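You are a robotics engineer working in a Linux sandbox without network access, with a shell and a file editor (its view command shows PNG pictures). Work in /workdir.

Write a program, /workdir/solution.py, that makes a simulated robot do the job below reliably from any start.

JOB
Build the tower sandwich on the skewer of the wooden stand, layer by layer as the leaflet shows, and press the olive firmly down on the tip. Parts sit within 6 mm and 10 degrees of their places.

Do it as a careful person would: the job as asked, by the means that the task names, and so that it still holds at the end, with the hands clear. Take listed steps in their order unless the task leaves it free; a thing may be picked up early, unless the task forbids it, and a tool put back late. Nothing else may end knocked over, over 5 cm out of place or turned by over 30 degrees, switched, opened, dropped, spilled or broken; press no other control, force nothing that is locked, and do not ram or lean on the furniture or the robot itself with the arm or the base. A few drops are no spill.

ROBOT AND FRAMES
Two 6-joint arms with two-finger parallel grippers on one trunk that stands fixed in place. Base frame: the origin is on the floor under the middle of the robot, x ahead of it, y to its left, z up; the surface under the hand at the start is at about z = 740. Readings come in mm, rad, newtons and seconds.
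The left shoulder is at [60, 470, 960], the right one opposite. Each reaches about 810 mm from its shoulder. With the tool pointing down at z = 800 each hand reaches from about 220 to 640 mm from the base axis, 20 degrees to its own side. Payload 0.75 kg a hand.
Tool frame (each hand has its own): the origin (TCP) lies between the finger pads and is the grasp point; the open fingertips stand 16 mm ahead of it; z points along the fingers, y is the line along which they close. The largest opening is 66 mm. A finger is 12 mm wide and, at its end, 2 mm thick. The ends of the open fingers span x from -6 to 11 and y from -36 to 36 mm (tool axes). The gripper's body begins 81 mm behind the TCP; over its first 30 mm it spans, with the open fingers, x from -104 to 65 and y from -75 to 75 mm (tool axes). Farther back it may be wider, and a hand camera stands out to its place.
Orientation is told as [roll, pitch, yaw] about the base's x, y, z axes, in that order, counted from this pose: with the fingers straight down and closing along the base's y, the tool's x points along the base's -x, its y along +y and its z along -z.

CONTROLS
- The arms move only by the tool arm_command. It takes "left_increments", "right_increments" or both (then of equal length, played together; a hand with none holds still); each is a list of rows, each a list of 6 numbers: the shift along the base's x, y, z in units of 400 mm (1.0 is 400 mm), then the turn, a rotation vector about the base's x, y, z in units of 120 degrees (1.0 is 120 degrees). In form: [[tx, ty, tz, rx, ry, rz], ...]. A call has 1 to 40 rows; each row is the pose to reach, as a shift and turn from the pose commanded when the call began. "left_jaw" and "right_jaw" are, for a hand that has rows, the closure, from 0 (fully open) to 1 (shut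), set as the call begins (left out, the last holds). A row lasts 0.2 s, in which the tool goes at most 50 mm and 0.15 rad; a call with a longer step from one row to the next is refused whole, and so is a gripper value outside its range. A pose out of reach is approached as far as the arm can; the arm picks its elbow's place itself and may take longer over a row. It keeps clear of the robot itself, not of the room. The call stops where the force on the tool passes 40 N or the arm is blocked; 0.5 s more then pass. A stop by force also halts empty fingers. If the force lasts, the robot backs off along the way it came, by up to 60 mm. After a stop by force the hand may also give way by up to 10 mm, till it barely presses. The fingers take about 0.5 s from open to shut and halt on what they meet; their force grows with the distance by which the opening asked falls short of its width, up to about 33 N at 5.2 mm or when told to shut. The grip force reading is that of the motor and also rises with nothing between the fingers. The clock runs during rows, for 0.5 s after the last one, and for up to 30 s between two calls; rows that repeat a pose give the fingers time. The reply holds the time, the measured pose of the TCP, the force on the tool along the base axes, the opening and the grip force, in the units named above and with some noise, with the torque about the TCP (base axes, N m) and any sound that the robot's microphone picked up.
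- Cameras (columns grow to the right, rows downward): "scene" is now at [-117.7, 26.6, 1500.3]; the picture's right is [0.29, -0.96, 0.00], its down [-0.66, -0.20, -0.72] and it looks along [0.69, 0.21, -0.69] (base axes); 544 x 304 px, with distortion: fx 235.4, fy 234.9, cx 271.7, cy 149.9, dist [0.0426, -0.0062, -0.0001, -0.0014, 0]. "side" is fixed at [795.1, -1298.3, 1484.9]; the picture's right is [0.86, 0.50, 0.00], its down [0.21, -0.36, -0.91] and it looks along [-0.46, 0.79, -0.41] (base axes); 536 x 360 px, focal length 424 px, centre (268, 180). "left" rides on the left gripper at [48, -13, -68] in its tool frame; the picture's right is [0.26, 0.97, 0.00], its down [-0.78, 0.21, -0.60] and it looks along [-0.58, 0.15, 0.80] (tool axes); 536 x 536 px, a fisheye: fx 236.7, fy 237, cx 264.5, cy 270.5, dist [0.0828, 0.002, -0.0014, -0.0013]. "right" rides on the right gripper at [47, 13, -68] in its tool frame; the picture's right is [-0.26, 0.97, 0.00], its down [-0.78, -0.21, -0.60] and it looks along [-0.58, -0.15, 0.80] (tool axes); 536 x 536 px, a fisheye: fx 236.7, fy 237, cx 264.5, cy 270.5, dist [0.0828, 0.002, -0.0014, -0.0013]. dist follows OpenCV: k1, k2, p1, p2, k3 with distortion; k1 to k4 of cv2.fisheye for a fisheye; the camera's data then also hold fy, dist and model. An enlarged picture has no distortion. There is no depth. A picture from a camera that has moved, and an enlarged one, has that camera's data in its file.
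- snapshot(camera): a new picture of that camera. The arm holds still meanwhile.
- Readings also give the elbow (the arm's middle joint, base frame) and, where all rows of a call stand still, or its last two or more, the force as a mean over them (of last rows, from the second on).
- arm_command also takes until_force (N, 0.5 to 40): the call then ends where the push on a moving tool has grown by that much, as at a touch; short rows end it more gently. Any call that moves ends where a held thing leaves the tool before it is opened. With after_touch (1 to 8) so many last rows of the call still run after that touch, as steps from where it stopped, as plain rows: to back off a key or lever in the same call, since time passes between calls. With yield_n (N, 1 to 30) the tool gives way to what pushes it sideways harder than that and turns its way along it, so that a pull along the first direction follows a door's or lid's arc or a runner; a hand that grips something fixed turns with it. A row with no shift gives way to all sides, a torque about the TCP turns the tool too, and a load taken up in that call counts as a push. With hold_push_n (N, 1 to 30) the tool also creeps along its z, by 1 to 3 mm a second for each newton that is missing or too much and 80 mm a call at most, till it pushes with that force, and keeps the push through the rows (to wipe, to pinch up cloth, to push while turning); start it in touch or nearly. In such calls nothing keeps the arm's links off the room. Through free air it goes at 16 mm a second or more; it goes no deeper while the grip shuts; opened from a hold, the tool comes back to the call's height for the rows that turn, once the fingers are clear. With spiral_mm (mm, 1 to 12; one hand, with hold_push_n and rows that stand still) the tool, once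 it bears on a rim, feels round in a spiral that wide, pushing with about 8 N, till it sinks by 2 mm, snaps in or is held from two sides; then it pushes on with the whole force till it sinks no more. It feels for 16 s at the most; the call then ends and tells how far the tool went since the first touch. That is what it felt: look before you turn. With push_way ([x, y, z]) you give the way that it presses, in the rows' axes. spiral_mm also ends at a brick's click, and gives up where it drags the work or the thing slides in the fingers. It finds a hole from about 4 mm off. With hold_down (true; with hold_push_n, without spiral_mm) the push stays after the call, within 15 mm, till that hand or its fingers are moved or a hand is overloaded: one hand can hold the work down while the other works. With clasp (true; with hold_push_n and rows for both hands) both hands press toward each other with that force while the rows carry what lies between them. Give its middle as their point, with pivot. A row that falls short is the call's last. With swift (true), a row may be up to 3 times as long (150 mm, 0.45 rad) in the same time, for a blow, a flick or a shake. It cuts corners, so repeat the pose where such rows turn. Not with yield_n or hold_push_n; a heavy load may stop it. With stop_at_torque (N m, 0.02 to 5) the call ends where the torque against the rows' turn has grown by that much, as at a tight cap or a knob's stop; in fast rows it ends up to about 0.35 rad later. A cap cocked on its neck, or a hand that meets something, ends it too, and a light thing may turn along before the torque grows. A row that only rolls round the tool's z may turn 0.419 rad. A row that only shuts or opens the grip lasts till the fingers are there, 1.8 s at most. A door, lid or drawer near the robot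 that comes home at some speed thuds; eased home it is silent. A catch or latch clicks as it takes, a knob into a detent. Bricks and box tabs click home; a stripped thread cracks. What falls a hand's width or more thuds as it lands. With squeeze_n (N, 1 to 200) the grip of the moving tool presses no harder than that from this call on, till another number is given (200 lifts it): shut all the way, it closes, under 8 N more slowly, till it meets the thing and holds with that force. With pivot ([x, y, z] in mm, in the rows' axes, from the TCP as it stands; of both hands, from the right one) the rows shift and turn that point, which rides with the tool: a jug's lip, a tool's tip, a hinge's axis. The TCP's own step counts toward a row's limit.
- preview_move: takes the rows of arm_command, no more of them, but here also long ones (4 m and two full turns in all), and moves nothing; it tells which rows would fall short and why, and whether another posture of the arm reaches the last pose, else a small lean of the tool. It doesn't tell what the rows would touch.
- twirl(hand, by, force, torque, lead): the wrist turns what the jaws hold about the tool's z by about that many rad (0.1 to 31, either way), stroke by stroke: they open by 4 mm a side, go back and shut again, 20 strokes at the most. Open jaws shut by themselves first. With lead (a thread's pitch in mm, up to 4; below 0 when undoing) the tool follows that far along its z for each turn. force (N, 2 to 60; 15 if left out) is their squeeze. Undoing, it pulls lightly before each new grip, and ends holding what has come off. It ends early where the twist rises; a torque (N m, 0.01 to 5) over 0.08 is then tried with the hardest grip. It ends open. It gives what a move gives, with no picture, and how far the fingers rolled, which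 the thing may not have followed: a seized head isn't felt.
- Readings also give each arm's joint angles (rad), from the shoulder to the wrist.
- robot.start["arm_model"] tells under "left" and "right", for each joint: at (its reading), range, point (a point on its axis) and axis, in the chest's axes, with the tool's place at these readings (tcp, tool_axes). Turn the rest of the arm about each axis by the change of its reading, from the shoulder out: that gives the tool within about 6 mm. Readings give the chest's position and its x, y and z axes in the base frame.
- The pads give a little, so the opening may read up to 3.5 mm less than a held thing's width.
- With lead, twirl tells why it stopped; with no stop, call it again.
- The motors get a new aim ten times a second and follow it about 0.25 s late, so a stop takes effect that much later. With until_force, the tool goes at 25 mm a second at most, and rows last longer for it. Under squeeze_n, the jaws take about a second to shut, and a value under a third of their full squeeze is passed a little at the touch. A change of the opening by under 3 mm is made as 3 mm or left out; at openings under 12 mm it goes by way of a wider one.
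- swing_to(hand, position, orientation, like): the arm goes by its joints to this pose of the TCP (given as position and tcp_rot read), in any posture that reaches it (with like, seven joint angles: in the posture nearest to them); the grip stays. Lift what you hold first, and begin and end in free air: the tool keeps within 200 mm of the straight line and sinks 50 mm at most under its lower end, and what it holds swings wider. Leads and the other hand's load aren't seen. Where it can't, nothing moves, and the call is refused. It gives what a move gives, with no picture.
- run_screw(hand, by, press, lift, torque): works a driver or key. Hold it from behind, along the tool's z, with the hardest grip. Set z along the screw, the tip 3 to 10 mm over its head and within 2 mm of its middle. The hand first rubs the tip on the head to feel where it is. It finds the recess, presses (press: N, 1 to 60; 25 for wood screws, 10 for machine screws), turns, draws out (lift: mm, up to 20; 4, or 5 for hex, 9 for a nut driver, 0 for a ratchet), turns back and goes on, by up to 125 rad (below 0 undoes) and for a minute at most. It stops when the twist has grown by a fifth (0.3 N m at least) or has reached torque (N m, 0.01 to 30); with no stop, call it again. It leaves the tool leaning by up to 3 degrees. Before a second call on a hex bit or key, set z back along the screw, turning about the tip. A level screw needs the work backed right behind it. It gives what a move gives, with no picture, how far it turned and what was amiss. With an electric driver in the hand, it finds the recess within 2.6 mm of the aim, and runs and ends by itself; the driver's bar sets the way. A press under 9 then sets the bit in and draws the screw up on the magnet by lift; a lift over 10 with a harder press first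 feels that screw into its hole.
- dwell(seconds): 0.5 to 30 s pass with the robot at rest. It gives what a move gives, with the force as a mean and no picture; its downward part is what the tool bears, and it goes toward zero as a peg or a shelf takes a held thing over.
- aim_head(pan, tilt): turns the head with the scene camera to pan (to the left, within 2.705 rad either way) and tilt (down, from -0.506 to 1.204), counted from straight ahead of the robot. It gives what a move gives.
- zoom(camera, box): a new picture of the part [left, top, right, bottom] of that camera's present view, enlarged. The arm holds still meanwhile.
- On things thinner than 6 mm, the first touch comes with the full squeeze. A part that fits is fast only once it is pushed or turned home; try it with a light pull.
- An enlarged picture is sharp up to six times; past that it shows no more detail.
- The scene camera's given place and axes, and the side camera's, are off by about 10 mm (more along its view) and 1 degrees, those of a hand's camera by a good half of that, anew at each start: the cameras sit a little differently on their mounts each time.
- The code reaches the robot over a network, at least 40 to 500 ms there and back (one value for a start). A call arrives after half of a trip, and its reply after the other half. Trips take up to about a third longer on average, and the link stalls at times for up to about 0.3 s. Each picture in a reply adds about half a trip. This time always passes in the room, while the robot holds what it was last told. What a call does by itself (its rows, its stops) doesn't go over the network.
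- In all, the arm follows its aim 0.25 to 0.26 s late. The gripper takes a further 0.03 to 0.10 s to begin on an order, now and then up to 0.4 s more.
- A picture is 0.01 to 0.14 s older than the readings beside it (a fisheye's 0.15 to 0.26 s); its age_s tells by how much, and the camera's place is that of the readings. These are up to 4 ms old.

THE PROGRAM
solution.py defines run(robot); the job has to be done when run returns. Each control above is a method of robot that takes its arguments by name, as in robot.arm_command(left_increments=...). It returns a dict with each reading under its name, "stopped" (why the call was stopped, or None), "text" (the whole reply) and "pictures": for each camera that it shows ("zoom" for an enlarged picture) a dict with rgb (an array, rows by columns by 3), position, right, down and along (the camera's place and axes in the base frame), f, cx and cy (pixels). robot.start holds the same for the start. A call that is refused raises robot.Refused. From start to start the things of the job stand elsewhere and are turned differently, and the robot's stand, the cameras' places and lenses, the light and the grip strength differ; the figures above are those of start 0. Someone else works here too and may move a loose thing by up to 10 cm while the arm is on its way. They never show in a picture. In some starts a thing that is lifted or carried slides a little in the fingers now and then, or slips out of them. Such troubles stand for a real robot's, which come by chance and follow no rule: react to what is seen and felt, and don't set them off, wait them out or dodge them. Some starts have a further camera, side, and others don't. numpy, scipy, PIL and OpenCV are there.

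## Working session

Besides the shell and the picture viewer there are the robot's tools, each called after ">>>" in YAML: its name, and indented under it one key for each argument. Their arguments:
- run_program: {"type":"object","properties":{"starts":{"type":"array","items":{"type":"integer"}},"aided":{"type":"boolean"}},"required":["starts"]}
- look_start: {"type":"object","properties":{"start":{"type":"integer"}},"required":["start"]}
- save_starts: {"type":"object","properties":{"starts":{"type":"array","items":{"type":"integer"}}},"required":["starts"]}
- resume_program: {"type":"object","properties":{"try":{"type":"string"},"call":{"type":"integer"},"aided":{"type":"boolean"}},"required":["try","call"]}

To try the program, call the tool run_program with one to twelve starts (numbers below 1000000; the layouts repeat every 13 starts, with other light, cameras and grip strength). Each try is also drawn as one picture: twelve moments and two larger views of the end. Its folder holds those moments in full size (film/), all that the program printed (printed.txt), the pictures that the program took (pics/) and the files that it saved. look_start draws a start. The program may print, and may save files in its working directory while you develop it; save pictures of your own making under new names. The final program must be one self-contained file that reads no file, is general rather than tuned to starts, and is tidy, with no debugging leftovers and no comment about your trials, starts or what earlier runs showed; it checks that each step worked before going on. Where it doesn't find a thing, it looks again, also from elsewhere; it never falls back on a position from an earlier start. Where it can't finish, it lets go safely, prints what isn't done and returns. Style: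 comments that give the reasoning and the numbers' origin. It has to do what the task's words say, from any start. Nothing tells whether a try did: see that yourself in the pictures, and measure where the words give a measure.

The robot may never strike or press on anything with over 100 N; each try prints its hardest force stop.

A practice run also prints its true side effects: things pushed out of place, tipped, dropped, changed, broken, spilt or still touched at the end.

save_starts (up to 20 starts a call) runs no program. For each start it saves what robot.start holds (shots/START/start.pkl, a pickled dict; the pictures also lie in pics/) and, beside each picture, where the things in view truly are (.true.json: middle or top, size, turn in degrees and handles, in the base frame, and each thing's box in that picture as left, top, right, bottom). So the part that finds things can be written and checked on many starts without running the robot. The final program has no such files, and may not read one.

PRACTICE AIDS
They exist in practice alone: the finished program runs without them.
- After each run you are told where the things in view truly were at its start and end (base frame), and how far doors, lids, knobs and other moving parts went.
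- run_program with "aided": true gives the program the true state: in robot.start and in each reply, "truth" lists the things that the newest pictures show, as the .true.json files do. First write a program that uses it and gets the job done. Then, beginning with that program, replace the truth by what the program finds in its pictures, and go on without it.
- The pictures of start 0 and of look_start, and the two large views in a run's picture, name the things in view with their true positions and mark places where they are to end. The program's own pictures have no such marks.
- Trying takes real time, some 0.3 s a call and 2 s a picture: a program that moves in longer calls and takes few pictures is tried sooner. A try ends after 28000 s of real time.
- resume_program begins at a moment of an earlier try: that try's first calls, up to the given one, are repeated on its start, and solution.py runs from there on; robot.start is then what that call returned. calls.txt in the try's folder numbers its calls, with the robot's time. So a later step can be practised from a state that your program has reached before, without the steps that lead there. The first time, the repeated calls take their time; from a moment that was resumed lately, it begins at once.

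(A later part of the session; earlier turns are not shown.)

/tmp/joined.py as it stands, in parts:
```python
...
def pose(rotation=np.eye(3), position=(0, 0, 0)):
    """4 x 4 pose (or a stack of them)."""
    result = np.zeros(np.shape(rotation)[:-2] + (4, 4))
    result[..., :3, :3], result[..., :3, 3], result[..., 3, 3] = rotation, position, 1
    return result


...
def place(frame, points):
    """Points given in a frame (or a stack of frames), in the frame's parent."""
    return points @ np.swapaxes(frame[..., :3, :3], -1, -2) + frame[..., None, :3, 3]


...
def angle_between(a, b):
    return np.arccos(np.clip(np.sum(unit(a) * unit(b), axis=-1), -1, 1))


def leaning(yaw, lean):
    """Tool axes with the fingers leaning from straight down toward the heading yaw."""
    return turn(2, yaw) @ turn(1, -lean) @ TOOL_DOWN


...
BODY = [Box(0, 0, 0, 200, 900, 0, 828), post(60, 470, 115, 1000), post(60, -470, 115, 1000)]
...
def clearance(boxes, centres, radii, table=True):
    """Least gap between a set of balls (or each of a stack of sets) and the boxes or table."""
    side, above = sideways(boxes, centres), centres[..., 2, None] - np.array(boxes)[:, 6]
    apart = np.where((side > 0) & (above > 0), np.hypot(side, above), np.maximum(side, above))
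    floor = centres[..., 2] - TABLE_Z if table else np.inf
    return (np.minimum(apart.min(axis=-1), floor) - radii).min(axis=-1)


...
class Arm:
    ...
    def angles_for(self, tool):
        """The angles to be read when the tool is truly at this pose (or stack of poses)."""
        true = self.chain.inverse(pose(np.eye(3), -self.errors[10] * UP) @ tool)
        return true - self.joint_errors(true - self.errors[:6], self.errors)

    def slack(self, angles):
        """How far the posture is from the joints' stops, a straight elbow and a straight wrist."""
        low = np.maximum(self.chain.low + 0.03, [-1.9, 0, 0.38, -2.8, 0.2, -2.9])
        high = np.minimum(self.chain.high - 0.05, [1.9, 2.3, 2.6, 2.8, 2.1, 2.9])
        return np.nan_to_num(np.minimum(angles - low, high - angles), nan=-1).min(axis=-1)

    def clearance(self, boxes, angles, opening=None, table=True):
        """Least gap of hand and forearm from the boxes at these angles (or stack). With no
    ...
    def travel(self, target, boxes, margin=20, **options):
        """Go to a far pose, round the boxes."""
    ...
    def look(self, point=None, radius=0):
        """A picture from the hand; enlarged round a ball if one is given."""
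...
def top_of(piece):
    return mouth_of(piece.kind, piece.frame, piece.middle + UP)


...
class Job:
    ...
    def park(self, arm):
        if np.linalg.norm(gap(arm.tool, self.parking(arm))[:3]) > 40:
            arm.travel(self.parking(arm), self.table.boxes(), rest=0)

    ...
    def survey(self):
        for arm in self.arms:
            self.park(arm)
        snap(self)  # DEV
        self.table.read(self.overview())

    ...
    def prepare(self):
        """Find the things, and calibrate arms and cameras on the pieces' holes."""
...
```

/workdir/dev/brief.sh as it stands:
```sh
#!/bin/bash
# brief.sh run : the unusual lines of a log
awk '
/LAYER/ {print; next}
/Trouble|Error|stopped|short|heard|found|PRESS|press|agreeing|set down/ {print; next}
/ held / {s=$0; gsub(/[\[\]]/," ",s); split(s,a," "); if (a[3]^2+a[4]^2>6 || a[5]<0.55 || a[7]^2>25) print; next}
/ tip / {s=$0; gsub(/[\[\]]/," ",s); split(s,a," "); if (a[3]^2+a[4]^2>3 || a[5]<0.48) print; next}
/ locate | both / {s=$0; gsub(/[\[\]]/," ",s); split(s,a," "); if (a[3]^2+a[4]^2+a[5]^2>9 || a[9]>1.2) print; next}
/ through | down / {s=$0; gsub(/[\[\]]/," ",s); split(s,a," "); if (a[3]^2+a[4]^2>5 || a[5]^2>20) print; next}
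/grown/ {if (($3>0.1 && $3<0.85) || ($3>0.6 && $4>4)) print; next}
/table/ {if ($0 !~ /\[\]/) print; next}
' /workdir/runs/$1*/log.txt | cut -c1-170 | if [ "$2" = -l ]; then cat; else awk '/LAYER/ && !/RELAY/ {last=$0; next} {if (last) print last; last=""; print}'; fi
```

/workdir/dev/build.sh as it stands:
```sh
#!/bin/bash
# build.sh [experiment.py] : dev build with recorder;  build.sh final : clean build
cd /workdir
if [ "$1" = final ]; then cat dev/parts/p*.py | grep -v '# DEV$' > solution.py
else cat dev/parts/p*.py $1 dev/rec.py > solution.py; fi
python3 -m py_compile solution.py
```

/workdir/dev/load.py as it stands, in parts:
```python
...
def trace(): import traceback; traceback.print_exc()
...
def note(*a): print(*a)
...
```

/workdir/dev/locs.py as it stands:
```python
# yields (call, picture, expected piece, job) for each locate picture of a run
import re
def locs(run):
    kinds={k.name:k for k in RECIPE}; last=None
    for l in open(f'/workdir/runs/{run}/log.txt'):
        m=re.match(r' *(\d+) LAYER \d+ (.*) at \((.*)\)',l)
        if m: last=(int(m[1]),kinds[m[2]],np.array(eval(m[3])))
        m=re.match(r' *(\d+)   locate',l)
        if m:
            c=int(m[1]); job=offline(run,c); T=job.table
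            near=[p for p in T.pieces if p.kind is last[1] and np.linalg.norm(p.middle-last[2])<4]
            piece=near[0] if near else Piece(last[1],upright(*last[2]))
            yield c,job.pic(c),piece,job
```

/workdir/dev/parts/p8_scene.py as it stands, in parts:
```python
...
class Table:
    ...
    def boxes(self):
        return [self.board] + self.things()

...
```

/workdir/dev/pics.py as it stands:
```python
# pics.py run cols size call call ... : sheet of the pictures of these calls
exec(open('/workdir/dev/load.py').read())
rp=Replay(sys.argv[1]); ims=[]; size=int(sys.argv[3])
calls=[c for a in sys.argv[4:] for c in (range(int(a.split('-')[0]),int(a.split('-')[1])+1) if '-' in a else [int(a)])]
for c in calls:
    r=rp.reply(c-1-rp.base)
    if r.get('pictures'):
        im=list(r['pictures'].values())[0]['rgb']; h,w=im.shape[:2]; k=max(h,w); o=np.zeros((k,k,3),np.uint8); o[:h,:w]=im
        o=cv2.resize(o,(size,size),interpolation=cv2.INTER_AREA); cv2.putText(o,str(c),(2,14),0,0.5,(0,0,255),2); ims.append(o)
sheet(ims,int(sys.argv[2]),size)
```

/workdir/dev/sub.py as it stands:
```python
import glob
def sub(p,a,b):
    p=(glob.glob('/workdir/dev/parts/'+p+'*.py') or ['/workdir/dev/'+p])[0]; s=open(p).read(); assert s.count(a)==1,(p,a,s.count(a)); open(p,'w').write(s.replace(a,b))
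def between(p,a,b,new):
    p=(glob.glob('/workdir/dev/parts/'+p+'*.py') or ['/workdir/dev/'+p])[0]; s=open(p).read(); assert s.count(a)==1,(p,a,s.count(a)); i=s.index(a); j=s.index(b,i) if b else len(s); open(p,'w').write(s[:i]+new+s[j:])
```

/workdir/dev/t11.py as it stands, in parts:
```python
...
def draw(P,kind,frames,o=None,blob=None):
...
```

>>> run_program:
  starts: [130,140,135]

```text
start 130: the program ran to its end; ended at 1270 s after 883 calls; force stops 0; side effects: none; picture: runs/017_start130/film.png
truly, at the start (base frame, mm): wooden skewer stand middle [515.0, 106.0, 874.0], turned 87.0 degrees; large toast square middle [628.0, 313.0, 758.0], turned -92.0 degrees; chicken patty middle [645.0, 197.0, 758.0], turned 87.0 degrees; cheddar square middle [351.0, -79.0, 756.0], turned 150.0 degrees; tomato round middle [644.0, -289.0, 756.0], turned -111.0 degrees; large toast square middle [674.0, 440.0, 757.0], turned -151.0 degrees; omelette square middle [502.0, 242.0, 757.0], turned 10.0 degrees; sausage round middle [457.0, -296.0, 757.0], turned 160.0 degrees; tomato round middle [683.0, -191.0, 752.0], turned 71.0 degrees; medium toast square middle [367.0, 288.0, 758.0], turned 124.0 degrees; cheddar square middle [629.0, -116.0, 756.0], turned -83.0 degrees; sausage round middle [514.0, -190.0, 757.0], turned -2.0 degrees; cucumber round middle [392.0, -231.0, 756.0], turned 80.0 degrees; medium toast square middle [522.0, 479.0, 758.0], turned -121.0 degrees; cucumber round middle [390.0, -165.0, 756.0], turned 51.0 degrees; small toast square middle [364.0, 208.0, 758.0], turned 119.0 degrees
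truly, at the end (base frame, mm): wooden skewer stand middle [515.0, 106.0, 874.0], turned 87.0 degrees; large toast square middle [516.0, 107.0, 821.0], turned -5.0 degrees; chicken patty middle [516.0, 107.0, 791.0], turned 142.0 degrees; cheddar square middle [515.0, 107.0, 802.0], turned -96.0 degrees; tomato round middle [516.0, 107.0, 811.0], turned -81.0 degrees; large toast square middle [517.0, 106.0, 778.0], turned 174.0 degrees; omelette square middle [515.0, 107.0, 833.0], turned -5.0 degrees; sausage round middle [516.0, 107.0, 843.0], turned 75.0 degrees; tomato round middle [515.0, 108.0, 853.0], turned 142.0 degrees; medium toast square middle [516.0, 107.0, 863.0], turned 175.0 degrees; cheddar square middle [515.0, 107.0, 874.0], turned -6.0 degrees; sausage round middle [515.0, 107.0, 883.0], turned 39.0 degrees; cucumber round middle [516.0, 107.0, 914.0], turned 97.0 degrees; medium toast square middle [514.0, 107.0, 904.0], turned 175.0 degrees; cucumber round middle [515.0, 107.0, 893.0], turned 127.0 degrees; small toast square middle [514.0, 107.0, 953.0], turned 175.0 degrees
Layer 18: the cherry tomato has missed the tip.
Layer 19: no olive lies where it can be gripped.
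Layer 19: no olive lies where it can be gripped.
Layer 19: no olive lies where it can be gripped.
Layer 19: no olive lies where it can be gripped.
Layer 19: no olive lies where it can be gripped.
Layer 19: no olive lies where it can be gripped.
Layer 19: no olive lies where it can be gripped.
Layer 19: no olive lies where it can be gripped.
Layer 19: no olive lies where it can be gripped.
Layer 19: no olive lies where it can be gripped.
Layer 19: no olive lies where it can be gripped.
Not done: olive, pressing the olive down.
real 1208 s {'arm_command': 874, 'aim_head': 1, 'dwell': 1, 'snapshot': 52, 'zoom': 183} cpu 99

start 140: the program ran to its end; ended at 1016 s after 712 calls; force stops 0; side effects: none; picture: runs/017_start140/film.png
truly, at the start (base frame, mm): wooden skewer stand middle [450.0, 190.0, 874.0], turned -90.0 degrees; large toast square middle [581.0, 437.0, 758.0], turned -18.0 degrees; chicken patty middle [544.0, 316.0, 758.0], turned 111.0 degrees; cheddar square middle [440.0, -224.0, 756.0], turned -8.0 degrees; tomato round middle [630.0, -88.0, 753.0], turned -75.0 degrees; large toast square middle [536.0, 575.0, 758.0], turned 160.0 degrees; omelette square middle [423.0, 328.0, 757.0], turned 85.0 degrees; sausage round middle [635.0, -171.0, 752.0], turned -97.0 degrees; tomato round middle [537.0, -111.0, 756.0], turned -111.0 degrees; medium toast square middle [301.0, 583.0, 758.0], turned -31.0 degrees; cheddar square middle [586.0, 16.0, 756.0], turned -169.0 degrees; sausage round middle [465.0, -60.0, 757.0], turned -86.0 degrees; cucumber round middle [321.0, -201.0, 756.0], turned 136.0 degrees; medium toast square middle [448.0, 574.0, 758.0], turned -10.0 degrees; cucumber round middle [438.0, -116.0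, 756.0], turned -3.0 degrees; small toast square middle [294.0, 499.0, 756.0], turned -48.0 degrees
truly, at the end (base frame, mm): wooden skewer stand middle [450.0, 190.0, 874.0], turned -90.0 degrees; large toast square middle [451.0, 190.0, 821.0], turned 177.0 degrees; chicken patty middle [451.0, 191.0, 791.0], turned 164.0 degrees; cheddar square middle [450.0, 191.0, 802.0], turned 176.0 degrees; tomato round middle [451.0, 191.0, 853.0], turned -36.0 degrees; large toast square middle [451.0, 190.0, 778.0], turned 87.0 degrees; omelette square middle [450.0, 191.0, 833.0], turned -4.0 degrees; sausage round middle [450.0, 190.0, 883.0], turned -107.0 degrees; tomato round middle [451.0, 191.0, 811.0], turned -107.0 degrees; medium toast square middle [452.0, 191.0, 863.0], turned -3.0 degrees; cheddar square middle [450.0, 191.0, 874.0], turned 87.0 degrees; sausage round middle [450.0, 191.0, 843.0], turned -59.0 degrees; cucumber round middle [450.0, 192.0, 914.0], turned -131.0 degrees; medium toast square middle [450.0, 192.0, 904.0], turned -3.0 degrees; cucumber round middle [450.0, 189.0, 893.0], turned 62.0 degrees; small toast square middle [294.0, 499.0, 756.0], turned -48.0 degrees
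Layer 16: no frankfurter lies where it can be gripped.
Layer 16: no frankfurter lies where it can be gripped.
Layer 16: no frankfurter lies where it can be gripped.
Layer 16: no frankfurter lies where it can be gripped.
Layer 16: no frankfurter lies where it can be gripped.
Layer 16: no frankfurter lies where it can be gripped.
Layer 16: no frankfurter lies where it can be gripped.
Layer 16: no frankfurter lies where it can be gripped.
Layer 16: no frankfurter lies where it can be gripped.
Layer 16: no frankfurter lies where it can be gripped.
Layer 16: no frankfurter lies where it can be gripped.
Not done: frankfurter, small toast, cherry tomato, olive, pressing the olive down.
real 976 s {'arm_command': 685, 'aim_head': 0, 'dwell': 0, 'snapshot': 51, 'zoom': 151} cpu 90

start 135: the program ran to its end; ended at 1788 s after 898 calls; force stops 0; side effects: none; picture: runs/017_start135/film.png
truly, at the start (base frame, mm): wooden skewer stand middle [434.0, 127.0, 874.0], turned 76.0 degrees; large toast square middle [699.0, 515.0, 746.0], turned -79.0 degrees; chicken patty middle [703.0, 405.0, 746.0], turned -83.0 degrees; cheddar square middle [420.0, -51.0, 756.0], turned 157.0 degrees; tomato round middle [601.0, -111.0, 756.0], turned -89.0 degrees; large toast square middle [484.0, 569.0, 758.0], turned -150.0 degrees; omelette square middle [479.0, 292.0, 757.0], turned 7.0 degrees; sausage round middle [457.0, -254.0, 757.0], turned -147.0 degrees; tomato round middle [497.0, -120.0, 756.0], turned 133.0 degrees; medium toast square middle [388.0, 390.0, 758.0], turned -142.0 degrees; cheddar square middle [698.0, -204.0, 744.0], turned 18.0 degrees; sausage round middle [389.0, -258.0, 757.0], turned 11.0 degrees; cucumber round middle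 [318.0, -230.0, 756.0], turned 106.0 degrees; medium toast square middle [428.0, 470.0, 758.0], turned -106.0 degrees; cucumber round middle [315.0, -138.0, 756.0], turned 156.0 degrees; small toast square middle [314.0, 410.0, 758.0], turned -53.0 degrees
truly, at the end (base frame, mm): wooden skewer stand middle [434.0, 127.0, 874.0], turned 76.0 degrees; large toast square middle [436.0, 127.0, 821.0], turned 161.0 degrees; chicken patty middle [436.0, 128.0, 791.0], turned 134.0 degrees; cheddar square middle [434.0, 125.0, 802.0], turned -108.0 degrees; tomato round middle [436.0, 127.0, 853.0], turned 137.0 degrees; large toast square middle [435.0, 126.0, 778.0], turned 162.0 degrees; omelette square middle [433.0, 127.0, 833.0], turned -108.0 degrees; sausage round middle [436.0, 127.0, 883.0], turned 164.0 degrees; tomato round middle [436.0, 127.0, 811.0], turned -4.0 degrees; medium toast square middle [434.0, 125.0, 904.0], turned -104.0 degrees; cheddar square middle [434.0, 127.0, 874.0], turned -107.0 degrees; sausage round middle [436.0, 127.0, 843.0], turned 103.0 degrees; cucumber round middle [435.0, 125.0, 893.0], turned 41.0 degrees; medium toast square middle [433.0, 126.0, 863.0], turned -109.0 degrees; cucumber round middle [435.0, 126.0, 914.0], turned 131.0 degrees; small toast square middle [433.0, 126.0, 925.0], turned -17.0 degrees
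Layer 2: the chicken patty can't be gripped as planned.
Layer 2: the chicken patty can't be gripped as planned.
Layer 2: the chicken patty can't be gripped as planned.
Layer 2: the chicken patty can't be gripped as planned.
Layer 3: the cheddar sits awry in the fingers.
Layer 4: the tomato sits awry in the fingers.
Layer 5: the large toast sits awry in the fingers.
Layer 8: the tomato isn't in the fingers as it should be.
Layer 8: the tomato sits awry in the fingers.
Layer 12: the cucumber can't be gripped as planned.
Layer 16: no frankfurter lies where it can be gripped.
Layer 16: no frankfurter lies where it can be gripped.
Layer 16: no frankfurter lies where it can be gripped.
Layer 16: no frankfurter lies where it can be gripped.
Layer 16: no frankfurter lies where it can be gripped.
Layer 16: no frankfurter lies where it can be gripped.
Layer 16: no frankfurter lies where it can be gripped.
Layer 16: no frankfurter lies where it can be gripped.
Layer 16: no frankfurter lies where it can be gripped.
Layer 16: no frankfurter lies where it can be gripped.
Layer 16: no frankfurter lies where it can be gripped.
Not done: frankfurter, small toast, cherry tomato, olive, pressing the olive down.
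real 1479 s {'arm_command': 973, 'aim_head': 1, 'dwell': 1, 'snapshot': 74, 'zoom': 307} cpu 125
```

```bash
cd /workdir; for r in $(ls runs | tail -3); do echo == $r; dev/brief.sh $r; done
```

```text
== 017_start130
  63 agreeing 62 57 [502.62  88.5   -0.   159.   439.     0.   752.  ] [[829.09  96.71  -0.13 110.   220.     0.   800.  ]]
 136 LAYER 3 cheddar at (344, -78, 756) tilt 0.00 left lean -0.66 cost 3.6 heading 60 
 172 LAYER 4 tomato at (636, -291, 757) tilt 0.00 right lean -0.7 cost 6.0 heading 161 RELAY
 175   locate [ 0.06 -0.33  3.21] [0.13 0.04 0.99] 0.78
 179   set down at [393.62 -25.   756.5 ] 180
 193   found tomato at (394, -26, 757) tilt 0.00
 226 LAYER 5 large toast at (622, 311, 758) tilt 0.00 left lean -0.7 cost 1.4 heading 88 
 237   tip [1.75 0.25] 0.58 heading 174 cost 0.5
 260 LAYER 6 omelette at (496, 242, 758) tilt 0.00 left lean -0.75 cost 0.3 heading 100 
 291 LAYER 7 sausage at (449, -297, 757) tilt 0.00 right lean -0.7 cost 6.0 heading -77 RELAY
 297   set down at [393.62 -25.   757.  ] 180
 312   found sausage at (394, -24, 757) tilt 0.00
 312 LAYER 7 sausage at (394, -24, 757) tilt 0.00 left lean -0.75 cost 0.2 heading 160 
 345 LAYER 8 tomato at (676, -194, 751) tilt 0.27 right lean -0.7 cost 7.7 heading -173 RELAY
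 355   set down at [393.62 -25.   756.5 ] 180
 369   found tomato at (392, -27, 757) tilt 0.00
 400 LAYER 9 medium toast at (362, 288, 758) tilt 0.00 left lean -0.75 cost 0.3 heading 33 
 431 LAYER 10 cheddar at (621, -117, 756) tilt 0.00 right lean -0.7 cost 6.3 heading -175 RELAY
 438   set down at [393.62 -25.   756.5 ] 180
 453   found cheddar at (394, -26, 756) tilt 0.00
 453 LAYER 10 cheddar at (394, -26, 756) tilt 0.00 left lean -0.75 cost 0.3 heading 90 
 484 LAYER 11 sausage at (507, -191, 757) tilt 0.00 right lean -0.7 cost 6.0 heading 148 RELAY
 491   set down at [393.62 -25.   757.  ] 180
 505   found sausage at (394, -23, 757) tilt 0.00
 536 LAYER 12 cucumber at (383, -165, 756) tilt 0.00 left lean -0.75 cost 1.5 heading 106 
 547   tip [1.75 0.1 ] 0.61 heading -180 cost 0.0
 568 LAYER 13 medium toast at (517, 478, 758) tilt 0.00 left lean -0.7 cost 0.1 heading 148 
 596 LAYER 14 cucumber at (385, -231, 756) tilt 0.00 right lean -0.7 cost 6.0 heading 172 RELAY
 603   set down at [393.62 -25.   756.5 ] 170
 617 LAYER 14 cucumber at (394, -25, 756) tilt 0.00 left lean -0.7 cost 0.0 heading 162 
 627   tip [2.2  0.25] 0.60 heading -180 cost 0.0
 632   through [-0.66  0.52  5.12]
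 714 LAYER 17 small toast at (359, 208, 758) tilt 0.00 left lean -0.7 cost 0.1 heading 28 
 725   held [0.15 0.25] 0.54 swing -0.7 0.69 width 28.6 4.3
 729   held [ 0.3  -0.35] 0.53 swing 0.0 0.00 width 28.6 4.3
 742 LAYER 18 cherry tomato at (398, 57, 763) tilt 0.00 left lean -0.7 cost 0.0 heading -174 
 752   tip [1.6  0.25] 0.44 heading -180 cost 0.0
 754   held [0.15 0.1 ] 0.70 swing 15.6 0.73 width 23.9 5.6
 758   held [ 6.6 -2. ] 0.55 swing 0.0 0.00 width 23.4 3.3
 759 <run_path>.Trouble: the cherry tomato has missed the tip < advance:1815 thread:1738
 768 table 17 [508.74 105.73] 84.5 1 ['cherry tomato']
 768   set down at [393.62 100.   763.  ] 150
 783   found cherry tomato at (398, 96, 763) tilt 0.00
 783 LAYER 18 cherry tomato at (398, 96, 763) tilt 0.00 left lean -0.7 cost 0.0 heading -171 
 795   held [-0.45  0.55] 0.56 swing 14.5 0.69 width 22.9 5.2
 798   through [0.68 0.16 8.48]
 799   held [ 1.5 -0.5] 0.52 swing 0.0 0.00 width 22.9 4.6
 813 <run_path>.Trouble: no olive lies where it can be gripped < advance:1809 choose:1597
 820 <run_path>.Trouble: no olive lies where it can be gripped < advance:1809 choose:1597
 827 <run_path>.Trouble: no olive lies where it can be gripped < advance:1809 choose:1597
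 834 <run_path>.Trouble: no olive lies where it can be gripped < advance:1809 choose:1597
 841 <run_path>.Trouble: no olive lies where it can be gripped < advance:1809 choose:1597
 848 <run_path>.Trouble: no olive lies where it can be gripped < advance:1809 choose:1597
 855 <run_path>.Trouble: no olive lies where it can be gripped < advance:1809 choose:1597
 862 <run_path>.Trouble: no olive lies where it can be gripped < advance:1809 choose:1597
 869 <run_path>.Trouble: no olive lies where it can be gripped < advance:1809 choose:1597
 876 <run_path>.Trouble: no olive lies where it can be gripped < advance:1809 choose:1597
 883 <run_path>.Trouble: no olive lies where it can be gripped < advance:1809 choose:1597
== 017_start135
  63 agreeing 62 68 [458.28 139.76  -0.   159.   438.5    0.   752.  ] [[795.7  139.23   0.09 110.   220.     0.   800.  ]]
  70 LAYER 1 large toast at (485, 569, 758) tilt 0.00 left lean -0.75 cost 0.3 heading 120 
  79   tip [-0.05 -1.85] 0.56 heading 72 cost 0.1
 100 LAYER 2 chicken patty at (703, 404, 747) tilt 0.00 left lean -0.75 cost 0.9 heading 131 
 102   locate [1.4  0.25 4.96] [-0.14  0.19  0.97] 0.84
 102 <run_path>.Trouble: the chicken patty can't be gripped as planned < advance:1810 take:1629
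 110 LAYER 2 chicken patty at (704, 404, 751) tilt 0.24 left lean -0.3 cost 8.2 heading 161 RELAY
 112     both [-0.6   0.27 -5.03] [-0.  0.  1.] 1.24
 114   locate [ 1.65 -0.89  6.47] [ 0.3  -0.    0.96] 0.78
 114 <run_path>.Trouble: the chicken patty can't be gripped as planned < advance:1810 take:1629
 122 LAYER 2 chicken patty at (706, 404, 753) tilt 0.30 left lean -0.87 cost 1.0 heading 156 
 124     both [-1.54  0.46 -6.47] [-0.  0.  1.] 1.22
 124 <run_path>.Trouble: the chicken patty can't be gripped as planned < advance:1810 take:1629
 132 LAYER 2 chicken patty at (704, 404, 746) tilt 0.00 left lean -0.75 cost 0.9 heading 130 
 134   locate [0.58 0.15 5.07] [-0.12  0.2   0.97] 0.84
 134 <run_path>.Trouble: the chicken patty can't be gripped as planned < advance:1810 take:1629
 142 LAYER 2 chicken patty at (705, 404, 752) tilt 0.24 left lean -0.55 cost 7.8 heading 137 RELAY
 144     both [-0.33  0.15 -5.1 ] [-0.  0.  1.] 1.24
 151   set down at [374.28 250.   758.5 ] 20
 164   found chicken patty at (374, 249, 758) tilt 0.00
 164 LAYER 2 chicken patty at (374, 249, 758) tilt 0.00 left lean -0.75 cost 0.2 heading -158 
 173   tip [2.5  0.55] 0.65 heading -180 cost 0.0
 196 LAYER 3 cheddar at (419, -51, 756) tilt 0.00 left lean -0.7 cost 1.4 heading 158 
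 199   locate [ 1.47 -3.85  3.22] [0.09 0.07 0.99] 0.91
 207   held [0.45 0.7 ] 0.60 swing 9.4 0.65 width 38.3 3.2
 207 <run_path>.Trouble: the cheddar sits awry in the fingers < advance:1815 thread:1730 aim:1708
 216 table 2 [433.28 126.49] 72.5 16 ['cheddar']
 216   set down at [349.28 225.   756.5 ] 40
 229   found cheddar at (351, 223, 756) tilt 0.00
 229 LAYER 3 cheddar at (351, 223, 756) tilt 0.00 left lean -0.75 cost 0.5 heading -140 
 240   tip [-0.5  -1.85] 0.65 heading 72 cost 0.1
 262 LAYER 4 tomato at (495, -120, 756) tilt 0.00 right lean -0.7 cost 6.0 heading 165 RELAY
 268   set down at [374.28   0.   756.5 ] -160
 282   found tomato at (375, -1, 756) tilt 0.00
 282 LAYER 4 tomato at (375, -1, 756) tilt 0.00 left lean -0.75 cost 0.2 heading 158 
 285   locate [ 0.4  -2.22  3.31] [-0.06  0.13  0.99] 1.06
 285     both [ 0.27 -2.05  3.4 ] [-0.09  0.12  0.99] 1.23
 290   held [-0.9   0.25] 0.69 swing 17.2 0.67 width 44.0 3.1
 290 <run_path>.Trouble: the tomato sits awry in the fingers < advance:1815 thread:1730 aim:1708
 299 table 3 [433.18 126.46] 72.5 15 ['tomato']
 299   set down at [374.28 250.   756.5 ] 10
 312   found tomato at (377, 249, 756) tilt 0.00
 312 LAYER 4 tomato at (377, 249, 756) tilt 0.00 left lean -0.75 cost 0.2 heading -156 
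 321   tip [2.35 0.4 ] 0.66 heading 172 cost 0.0
 344 LAYER 5 large toast at (701, 515, 746) tilt 0.00 left lean -0.66 cost 5.1 heading -156 
 346   locate [ 0.6  -0.25  6.6 ] [0.03 0.21 0.98] 1.32
 354   held [-6.75  1.  ] 0.57 swing 14.5 0.65 width 49.4 2.7
 354 <run_path>.Trouble: the large toast sits awry in the fingers < advance:1815 thread:1730 aim:1708
 362 table 4 [433.26 126.53] 72.5 14 ['large toast']
 362   set down at [374.28   0.   758.  ] 160
 378   found large toast at (374, 3, 758) tilt 0.00
 378 LAYER 5 large toast at (374, 3, 758) tilt 0.00 left lean -0.75 cost 0.3 heading 162 
 381   locate [ 0.87 -2.34  2.94] [-0.03  0.08  1.  ] 1.02
 381     both [ 0.82 -2.2   2.94] [-0.03  0.08  1.  ] 1.33
 389   tip [-0.35 -1.85] 0.64 heading 72 cost 0.1
 395   held [ 0.45 -0.2 ] 0.53 swing 0.0 0.00 width 46.4 4.5
 410 LAYER 6 omelette at (479, 291, 758) tilt 0.00 left lean -0.75 cost 0.3 heading -172 
 422   tip [-0.65 -1.85] 0.65 heading 72 cost 0.2
 442 LAYER 7 sausage at (387, -257, 757) tilt 0.00 right lean -0.87 cost 1.2 heading 155 
 473 LAYER 8 tomato at (599, -111, 756) tilt 0.00 right lean -0.7 cost 6.1 heading -172 RELAY
 480   set down at [374.28   0.   756.5 ] -160
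 494   found tomato at (376, -1, 756) tilt 0.00
 494 LAYER 8 tomato at (376, -1, 756) tilt 0.00 left lean -0.75 cost 0.2 heading 164 
 497   locate [ 0.68 -2.05  3.65] [-0.07  0.14  0.99] 1.01
 497     both [ 0.57 -1.39 -0.04] [-0.  0.  1.] 1.22
 505 <run_path>.Trouble: the tomato isn't in the fingers as it should be < advance:1810 take:1644 check_grip:1656
 514 LAYER 8 tomato at (376, -3, 756) tilt 0.00 left lean -0.75 cost 0.2 heading 163 
 517   locate [-0.21 -1.68  3.46] [-0.06  0.13  0.99] 1.07
 517     both [-0.37 -1.56  3.46] [-0.09  0.12  0.99] 1.38
 525   held [-0.15  0.7 ] 0.73 swing 17.2 0.65 width 44.0 2.9
 525 <run_path>.Trouble: the tomato sits awry in the fingers < advance:1815 thread:1730 aim:1708
 534 table 7 [433.3  126.47] 72.5 11 ['tomato']
 534   set down at [374.28 250.   756.5 ] 20
 547   found tomato at (378, 249, 757) tilt 0.00
 547 LAYER 8 tomato at (378, 249, 757) tilt 0.00 left lean -0.75 cost 0.2 heading -172 
 558   tip [2.2 0.7] 0.62 heading -180 cost 0.0
 580 LAYER 9 medium toast at (429, 469, 758) tilt 0.00 left lean -0.75 cost 0.3 heading 74 
 590   tip [-0.35 -2.3 ] 0.64 heading 72 cost 0.1
 611 LAYER 10 cheddar at (695, -204, 744) tilt 0.00 right lean -0.7 cost 7.3 heading -168 RELAY
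 619   set down at [399.28   0.   756.5 ] -160
 633   found cheddar at (403, 1, 756) tilt 0.00
 633 LAYER 10 cheddar at (403, 1, 756) tilt 0.00 left lean -0.75 cost 1.0 heading -160 
 635   locate [ 1.33 -2.89  2.64] [-0.08  0.03  1.  ] 0.64
 646   tip [-0.35 -2.  ] 0.64 heading 72 cost 0.4
 665 LAYER 11 sausage at (455, -254, 757) tilt 0.00 right lean -0.87 cost 1.2 heading -61 
 674   tip [1.75 0.25] 0.65 heading -108 cost 0.6
 695 LAYER 12 cucumber at (312, -139, 761) tilt 0.27 left lean -0.75 cost 0.9 heading 103 
 697   locate [ 1.12 -2.66 -0.91] [ 0.21 -0.    0.98] 1.27
 697     both [ 0.98 -2.67 -1.22] [0.19 0.04 0.98] 1.45
 697 <run_path>.Trouble: the cucumber can't be gripped as planned < advance:1810 take:1629
 705 LAYER 12 cucumber at (316, -229, 756) tilt 0.00 right lean -0.87 cost 1.2 heading -42 
 714   tip [ 1.9  -0.05] 0.73 heading -108 cost 0.9
 735 LAYER 13 medium toast at (388, 389, 758) tilt 0.00 left lean -0.7 cost 0.1 heading 38 
 744   tip [-0.35 -2.3 ] 0.65 heading 72 cost 0.1
 763 LAYER 14 cucumber at (313, -142, 760) tilt 0.19 right lean -0.87 cost 1.5 heading -116 
 765   locate [ 0.78  3.01 -3.35] [-0.  0.  1.] 1.18
 765     both [ 0.87  3.13 -3.42] [-0.  0.  1.] 0.99
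 776   tip [ 1.9 -0.8] 0.67 heading -136 cost 0.6
 799 LAYER 15 small toast at (314, 409, 758) tilt 0.00 left lean -0.7 cost 0.1 heading 37 
 808   tip [-0.35 -2.  ] 0.63 heading 72 cost 0.1
 810   held [-0.3  -0.05] 0.54 swing 1.1 0.70 width 28.6 4.7
 828 <run_path>.Trouble: no frankfurter lies where it can be gripped < advance:1809 choose:1597
 835 <run_path>.Trouble: no frankfurter lies where it can be gripped < advance:1809 choose:1597
 842 <run_path>.Trouble: no frankfurter lies where it can be gripped < advance:1809 choose:1597
 849 <run_path>.Trouble: no frankfurter lies where it can be gripped < advance:1809 choose:1597
 856 <run_path>.Trouble: no frankfurter lies where it can be gripped < advance:1809 choose:1597
 863 <run_path>.Trouble: no frankfurter lies where it can be gripped < advance:1809 choose:1597
 870 <run_path>.Trouble: no frankfurter lies where it can be gripped < advance:1809 choose:1597
 877 <run_path>.Trouble: no frankfurter lies where it can be gripped < advance:1809 choose:1597
 884 <run_path>.Trouble: no frankfurter lies where it can be gripped < advance:1809 choose:1597
 891 <run_path>.Trouble: no frankfurter lies where it can be gripped < advance:1809 choose:1597
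 898 <run_path>.Trouble: no frankfurter lies where it can be gripped < advance:1809 choose:1597
== 017_start140
  63 agreeing 59 48 [463.2  191.93   0.01 158.5  438.     0.   752.  ] [[797.05 233.5   -0.14 110.   220.     0.   800.  ]]
  70 LAYER 1 large toast at (539, 576, 758) tilt 0.00 left lean -0.75 cost 0.5 heading 160 
  82   held [ 0.45 -1.55] 0.51 swing 2.0 0.75 width 47.3 3.7
  85   held [-0.   -0.05] 0.49 swing -0.7 0.74 width 47.3 2.9
  88   held [-0.   -0.35] 0.53 swing 0.0 0.00 width 47.3 3.0
 104 LAYER 2 chicken patty at (548, 318, 758) tilt 0.00 left lean -0.75 cost 0.2 heading 126 
 115   tip [ 2.2  -0.35] 0.73 heading -180 cost 0.0
 137 LAYER 3 cheddar at (445, -222, 756) tilt 0.00 right lean -0.7 cost 6.0 heading -95 RELAY
 145   set down at [354.7 100.  756.5] -140
 161   found cheddar at (356, 102, 756) tilt 0.00
 161 LAYER 3 cheddar at (356, 102, 756) tilt 0.00 left lean -0.75 cost 0.5 heading -141 
 193 LAYER 4 tomato at (542, -108, 756) tilt 0.00 right lean -0.7 cost 6.0 heading 180 RELAY
 200   set down at [354.7 100.  756.5] -140
 214   found tomato at (357, 102, 756) tilt 0.00
 214 LAYER 4 tomato at (357, 102, 756) tilt 0.00 left lean -0.75 cost 0.2 heading -140 
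 223   tip [ 2.2  -0.05] 0.64 heading -180 cost 0.0
 308 LAYER 7 sausage at (470, -57, 757) tilt 0.00 left lean -0.75 cost 0.4 heading 151 
 341 LAYER 8 tomato at (635, -86, 751) tilt 0.30 right lean 0.87 cost 14.0 heading 15 RELAY
 347   set down at [354.7 100.  756.5] 100
 360   found tomato at (355, 101, 757) tilt 0.00
 360 LAYER 8 tomato at (355, 101, 757) tilt 0.00 left lean -0.75 cost 0.2 heading -141 
 369   tip [ 1.9 -0.2] 0.73 heading -180 cost 0.0
 419 LAYER 10 cheddar at (591, 19, 756) tilt 0.00 left lean -0.75 cost 7.7 heading 173 
 427   held [-6.    1.15] 0.80 swing 1.6 0.80 width 37.6 3.3
 450 LAYER 11 sausage at (639, -168, 751) tilt 0.33 right lean -0.7 cost 6.8 heading -169 RELAY
 457   set down at [354.7 100.  757. ] -140
 471   found sausage at (356, 101, 757) tilt 0.00
 471 LAYER 11 sausage at (356, 101, 757) tilt 0.00 left lean -0.75 cost 0.2 heading -140 
 480   tip [ 1.75 -0.35] 0.70 heading -180 cost 0.0
 501 LAYER 12 cucumber at (443, -114, 756) tilt 0.00 left lean -0.75 cost 0.8 heading 113 
 511   tip [ 1.75 -0.35] 0.72 heading -180 cost 0.0
 534 LAYER 13 medium toast at (452, 576, 758) tilt 0.00 left lean -0.7 cost 0.3 heading 80 
 563 LAYER 14 cucumber at (324, -198, 762) tilt 0.36 right lean -0.7 cost 6.0 heading 88 RELAY
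 565   locate [ 2.36 -0.31 -5.99] [-0.  0.  1.] 0.85
 571   set down at [354.7 100.  756.5] -140
 585 LAYER 14 cucumber at (355, 100, 756) tilt 0.00 left lean -0.7 cost 0.0 heading -140 
 594   tip [ 1.9  -0.05] 0.73 heading -180 cost 0.0
 614 LAYER 15 small toast at (402, 459, 758) tilt 0.00 left lean -0.7 cost 0.3 heading 65 
 642 <run_path>.Trouble: no frankfurter lies where it can be gripped < advance:1809 choose:1597
 649 <run_path>.Trouble: no frankfurter lies where it can be gripped < advance:1809 choose:1597
 656 <run_path>.Trouble: no frankfurter lies where it can be gripped < advance:1809 choose:1597
 663 <run_path>.Trouble: no frankfurter lies where it can be gripped < advance:1809 choose:1597
 670 <run_path>.Trouble: no frankfurter lies where it can be gripped < advance:1809 choose:1597
 677 <run_path>.Trouble: no frankfurter lies where it can be gripped < advance:1809 choose:1597
 684 <run_path>.Trouble: no frankfurter lies where it can be gripped < advance:1809 choose:1597
 691 <run_path>.Trouble: no frankfurter lies where it can be gripped < advance:1809 choose:1597
 698 <run_path>.Trouble: no frankfurter lies where it can be gripped < advance:1809 choose:1597
 705 <run_path>.Trouble: no frankfurter lies where it can be gripped < advance:1809 choose:1597
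 712 <run_path>.Trouble: no frankfurter lies where it can be gripped < advance:1809 choose:1597
```

```bash
cd /workdir
cat > dev/e12.py <<'EOF'

def wide_views(arm, marks, boxes, count, draw):
    n=12000
    spots = np.c_[draw(260, 720, n), draw(-430, 600, n), 790+draw(0,1,n)**1.5*280]
    tools = pose(leaning(draw(-np.pi, np.pi, n), np.where(draw(0,1,n)<0.75,draw(-0.9, -0.4, n),draw(-0.4,0.9,n))), spots)
    angles = arm.angles_for(tools)
    usable = arm.slack(angles) > 0.05
    tools, angles = tools[usable], angles[usable]
    in_tool = place(np.linalg.inv(tools), marks) - arm.mount[:3, 3]
    in_view = angle_between(in_tool, arm.mount[:3, 2]) < 0.95
    in_view &= (np.abs(in_tool[..., 1]) < 0.25 * np.linalg.norm(in_tool, axis=-1)) | (in_tool[..., 0] > -0.4 * in_tool[..., 2])
    seen = np.sum(in_view & (np.linalg.norm(in_tool, axis=-1) < 420), axis=1)
    seen[arm.clearance(boxes, angles) < 22] = 0
    seen[arm.clearance(BODY, angles, table=False) < 15] = 0
    good = np.flatnonzero(seen >= 4)
    note(arm.side,len(good))
    features = np.c_[angles[good] * [1.5, 2, 2, 1, 1.5, 0.7], tools[good, 2, 3] / 150]
    chosen = [np.argmax(seen[good])]
    while len(chosen) < count:
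        apart = np.linalg.norm(features[:, None] - features[chosen], axis=2)
        chosen.append(np.argmax(apart.min(axis=1)))
    tour, here = [], arm.angles
    while chosen:
        nearest = min(chosen, key=lambda i: np.abs(angles[good[i]] - here).sum())
        chosen.remove(nearest); tour.append(tools[good[nearest]]); here = angles[good[nearest]]
    return tour
_run0=run
def run(robot):
    job=Job(robot); job.prepare(); job.survey(); T=job.table
    marks=np.array([top_of(p) for p in T.pieces])
    for arm in job.arms:
        for tool in wide_views(arm,marks,T.boxes(),45,job.draw):
            try: arm.travel(tool,T.boxes(),margin=30); arm.look()
            except Trouble: trace()
        job.park(arm)
EOF
dev/build.sh dev/e12.py
```

```text
(no output)
```

>>> run_program:
  starts: [130,140,135]

```text
start 130: the program ran to its end; ended at 487 s after 250 calls; force stops 0; side effects: none; picture: runs/018_start130/film.png
truly, at the start (base frame, mm): wooden skewer stand middle [515.0, 106.0, 874.0], turned 87.0 degrees; large toast square middle [628.0, 313.0, 758.0], turned -92.0 degrees; chicken patty middle [645.0, 197.0, 758.0], turned 87.0 degrees; cheddar square middle [351.0, -79.0, 756.0], turned 150.0 degrees; tomato round middle [644.0, -289.0, 756.0], turned -111.0 degrees; large toast square middle [674.0, 440.0, 757.0], turned -151.0 degrees; omelette square middle [502.0, 242.0, 757.0], turned 10.0 degrees; sausage round middle [457.0, -296.0, 757.0], turned 160.0 degrees; tomato round middle [683.0, -191.0, 752.0], turned 71.0 degrees; medium toast square middle [367.0, 288.0, 758.0], turned 124.0 degrees; cheddar square middle [629.0, -116.0, 756.0], turned -83.0 degrees; sausage round middle [514.0, -190.0,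 757.0], turned -2.0 degrees; cucumber round middle [392.0, -231.0, 756.0], turned 80.0 degrees; medium toast square middle [522.0, 479.0, 758.0], turned -121.0 degrees; cucumber round middle [390.0, -165.0, 756.0], turned 51.0 degrees; small toast square middle [364.0, 208.0, 758.0], turned 119.0 degrees
truly, at the end (base frame, mm): wooden skewer stand middle [515.0, 106.0, 874.0], turned 87.0 degrees; large toast square middle [628.0, 313.0, 758.0], turned -92.0 degrees; chicken patty middle [645.0, 197.0, 758.0], turned 87.0 degrees; cheddar square middle [351.0, -79.0, 756.0], turned 150.0 degrees; tomato round middle [644.0, -289.0, 756.0], turned -111.0 degrees; large toast square middle [674.0, 440.0, 757.0], turned -151.0 degrees; omelette square middle [502.0, 242.0, 757.0], turned 10.0 degrees; sausage round middle [457.0, -296.0, 757.0], turned 160.0 degrees; tomato round middle [683.0, -191.0, 752.0], turned 71.0 degrees; medium toast square middle [367.0, 288.0, 758.0], turned 124.0 degrees; cheddar square middle [629.0, -116.0, 756.0], turned -83.0 degrees; sausage round middle [514.0, -190.0, 757.0], turned -2.0 degrees; cucumber round middle [392.0, -231.0, 756.0], turned 80.0 degrees; medium toast square middle [522.0, 479.0, 758.0], turned -121.0 degrees; cucumber round middle [390.0, -165.0, 756.0], turned 51.0 degrees; small toast square middle [364.0, 208.0, 758.0], turned 119.0 degrees
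real 324 s {'arm_command': 182, 'aim_head': 0, 'dwell': 0, 'snapshot': 94, 'zoom': 5} cpu 41

start 140: the program ran to its end; ended at 513 s after 261 calls; force stops 0; side effects: none; picture: runs/018_start140/film.png
truly, at the start (base frame, mm): wooden skewer stand middle [450.0, 190.0, 874.0], turned -90.0 degrees; large toast square middle [581.0, 437.0, 758.0], turned -18.0 degrees; chicken patty middle [544.0, 316.0, 758.0], turned 111.0 degrees; cheddar square middle [440.0, -224.0, 756.0], turned -8.0 degrees; tomato round middle [630.0, -88.0, 753.0], turned -75.0 degrees; large toast square middle [536.0, 575.0, 758.0], turned 160.0 degrees; omelette square middle [423.0, 328.0, 757.0], turned 85.0 degrees; sausage round middle [635.0, -171.0, 752.0], turned -97.0 degrees; tomato round middle [537.0, -111.0, 756.0], turned -111.0 degrees; medium toast square middle [301.0, 583.0, 758.0], turned -31.0 degrees; cheddar square middle [586.0, 16.0, 756.0], turned -169.0 degrees; sausage round middle [465.0, -60.0, 757.0], turned -86.0 degrees; cucumber round middle [321.0, -201.0, 756.0], turned 136.0 degrees; medium toast square middle [448.0, 574.0, 758.0], turned -10.0 degrees; cucumber round middle [438.0, -116.0, 756.0], turned -3.0 degrees; small toast square middle [294.0, 499.0, 756.0], turned -48.0 degrees
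truly, at the end (base frame, mm): wooden skewer stand middle [450.0, 190.0, 874.0], turned -90.0 degrees; large toast square middle [581.0, 437.0, 758.0], turned -18.0 degrees; chicken patty middle [544.0, 316.0, 758.0], turned 111.0 degrees; cheddar square middle [440.0, -224.0, 756.0], turned -8.0 degrees; tomato round middle [630.0, -88.0, 753.0], turned -75.0 degrees; large toast square middle [536.0, 575.0, 758.0], turned 160.0 degrees; omelette square middle [423.0, 328.0, 757.0], turned 85.0 degrees; sausage round middle [635.0, -171.0, 752.0], turned -97.0 degrees; tomato round middle [537.0, -111.0, 756.0], turned -111.0 degrees; medium toast square middle [301.0, 583.0, 758.0], turned -31.0 degrees; cheddar square middle [586.0, 16.0, 756.0], turned -169.0 degrees; sausage round middle [465.0, -60.0, 757.0], turned -86.0 degrees; cucumber round middle [321.0, -201.0, 756.0], turned 136.0 degrees; medium toast square middle [448.0, 574.0, 758.0], turned -10.0 degrees; cucumber round middle [438.0, -116.0, 756.0], turned -3.0 degrees; small toast square middle [294.0, 499.0, 756.0], turned -48.0 degrees
real 337 s {'arm_command': 194, 'aim_head': 0, 'dwell': 0, 'snapshot': 98, 'zoom': 5} cpu 40

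start 135: the program ran to its end; ended at 641 s after 255 calls; force stops 0; side effects: none; picture: runs/018_start135/film.png
truly, at the start (base frame, mm): wooden skewer stand middle [434.0, 127.0, 874.0], turned 76.0 degrees; large toast square middle [699.0, 515.0, 746.0], turned -79.0 degrees; chicken patty middle [703.0, 405.0, 746.0], turned -83.0 degrees; cheddar square middle [420.0, -51.0, 756.0], turned 157.0 degrees; tomato round middle [601.0, -111.0, 756.0], turned -89.0 degrees; large toast square middle [484.0, 569.0, 758.0], turned -150.0 degrees; omelette square middle [479.0, 292.0, 757.0], turned 7.0 degrees; sausage round middle [457.0, -254.0, 757.0], turned -147.0 degrees; tomato round middle [497.0, -120.0, 756.0], turned 133.0 degrees; medium toast square middle [388.0, 390.0, 758.0], turned -142.0 degrees; cheddar square middle [698.0, -204.0, 744.0], turned 18.0 degrees; sausage round middle [389.0, -258.0, 757.0], turned 11.0 degrees; cucumber round middle [318.0, -230.0, 756.0], turned 106.0 degrees; medium toast square middle [428.0, 470.0, 758.0], turned -106.0 degrees; cucumber round middle [315.0, -138.0, 756.0], turned 156.0 degrees; small toast square middle [314.0, 410.0, 758.0], turned -53.0 degrees
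truly, at the end (base frame, mm): wooden skewer stand middle [434.0, 127.0, 874.0], turned 76.0 degrees; large toast square middle [699.0, 515.0, 746.0], turned -79.0 degrees; chicken patty middle [703.0, 405.0, 746.0], turned -83.0 degrees; cheddar square middle [420.0, -51.0, 756.0], turned 157.0 degrees; tomato round middle [601.0, -111.0, 756.0], turned -89.0 degrees; large toast square middle [484.0, 569.0, 758.0], turned -150.0 degrees; omelette square middle [479.0, 292.0, 757.0], turned 7.0 degrees; sausage round middle [457.0, -254.0, 757.0], turned -147.0 degrees; tomato round middle [497.0, -120.0, 756.0], turned 133.0 degrees; medium toast square middle [388.0, 390.0, 758.0], turned -142.0 degrees; cheddar square middle [698.0, -204.0, 744.0], turned 18.0 degrees; sausage round middle [389.0, -258.0, 757.0], turned 11.0 degrees; cucumber round middle [318.0, -230.0, 756.0], turned 106.0 degrees; medium toast square middle [428.0, 470.0, 758.0], turned -106.0 degrees; cucumber round middle [315.0, -138.0, 756.0], turned 156.0 degrees; small toast square middle [314.0, 410.0, 758.0], turned -53.0 degrees
real 386 s {'arm_command': 216, 'aim_head': 1, 'dwell': 1, 'snapshot': 120, 'zoom': 7} cpu 40
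```

```bash
cd /workdir; for r in $(ls runs | tail -3); do echo == $r; cat runs/$r/log.txt | grep -v grown; done;  python3 dev/pics.py 017_start130 5 300 750 752 754 758 791 793 795 799 802 803
```

```text
== 018_start130
  13 table 0 [512.83 104.44] 84.5 19 []
  63 table 0 [508.37 105.8 ] 84.5 19 []
  63 agreeing 56 61 [501.37  88.8    0.   159.   439.     0.   752.  ] [[828.55  97.05  -0.13 110.   220.     0.   800.  ]]
  63 [-21.47   4.2    8.39  51.9    1.9  -38.84   7.19   1.1   11.95  -1.63   0.6    2.96   2.18  -8.64  -9.12  -2.68  -6.1 ]
  63 [-16.91  -3.95   0.66  37.68  44.53   1.37  -3.77  -4.02  31.1    4.08   1.36   3.14  -0.53   5.04   3.5    4.37   2.59]
  70 table 0 [508.37 105.8 ] 84.5 19 []
  70 left 1535
  88 <run_path>.Trouble: the left arm finds no free way < travel:879 route:871
 142 <run_path>.Trouble: the left arm finds no free way < travel:879 route:871
 142 <run_path>.Trouble: the left arm finds no free way < travel:879 route:871
 157 right 1159
== 018_start135
  13 table 0 [454.78 135.05] 72.5 19 []
  63 table 0 [433.36 125.99] 72.5 19 []
  63 agreeing 61 67 [458.43 139.37  -0.   159.   438.5    0.   752.  ] [[795.22 138.74   0.09 110.   220.     0.   800.  ]]
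  63 [ -4.27 -13.27  -3.96  11.75  18.06 -19.9  -32.07 -27.35   0.38  28.85  -1.67   3.67  -1.    10.46   2.65  -0.7   -6.76]
  63 [  4.44   8.14  18.24 -15.89 -20.32  -8.61   7.86 -13.71   4.24   8.15   0.76  -1.5   -2.57  -3.84 -12.68   4.42   2.47]
  70 table 0 [433.37 125.97] 72.5 19 []
  70 left 1394
 146 <run_path>.Trouble: the left arm finds no free way < travel:879 route:871
 161 right 1118
== 018_start140
  13 table 0 [456.33 198.33] 86.5 19 []
  63 table 0 [454.65 192.55] 87.0 19 []
  63 agreeing 57 49 [463.15 191.55   0.   158.5  438.     0.   752.  ] [[796.61 232.49  -0.14 110.   220.     0.   800.  ]]
  63 [-24.3    1.53  -3.26  75.29 -30.97  -8.63  14.42  12.91  17.42 -15.46   0.52   1.49  -1.71  -8.12  -4.48  -3.7   -5.88]
  63 [ 13.84  -8.74  -5.99 -17.95 -31.97 -11.39   0.03  -0.5  -31.49 -19.16  -0.24  -1.98  -2.41  -9.61  -6.84   3.5    1.98]
  70 table 0 [454.66 192.54] 87.0 19 []
  70 left 1662
 166 right 875
```

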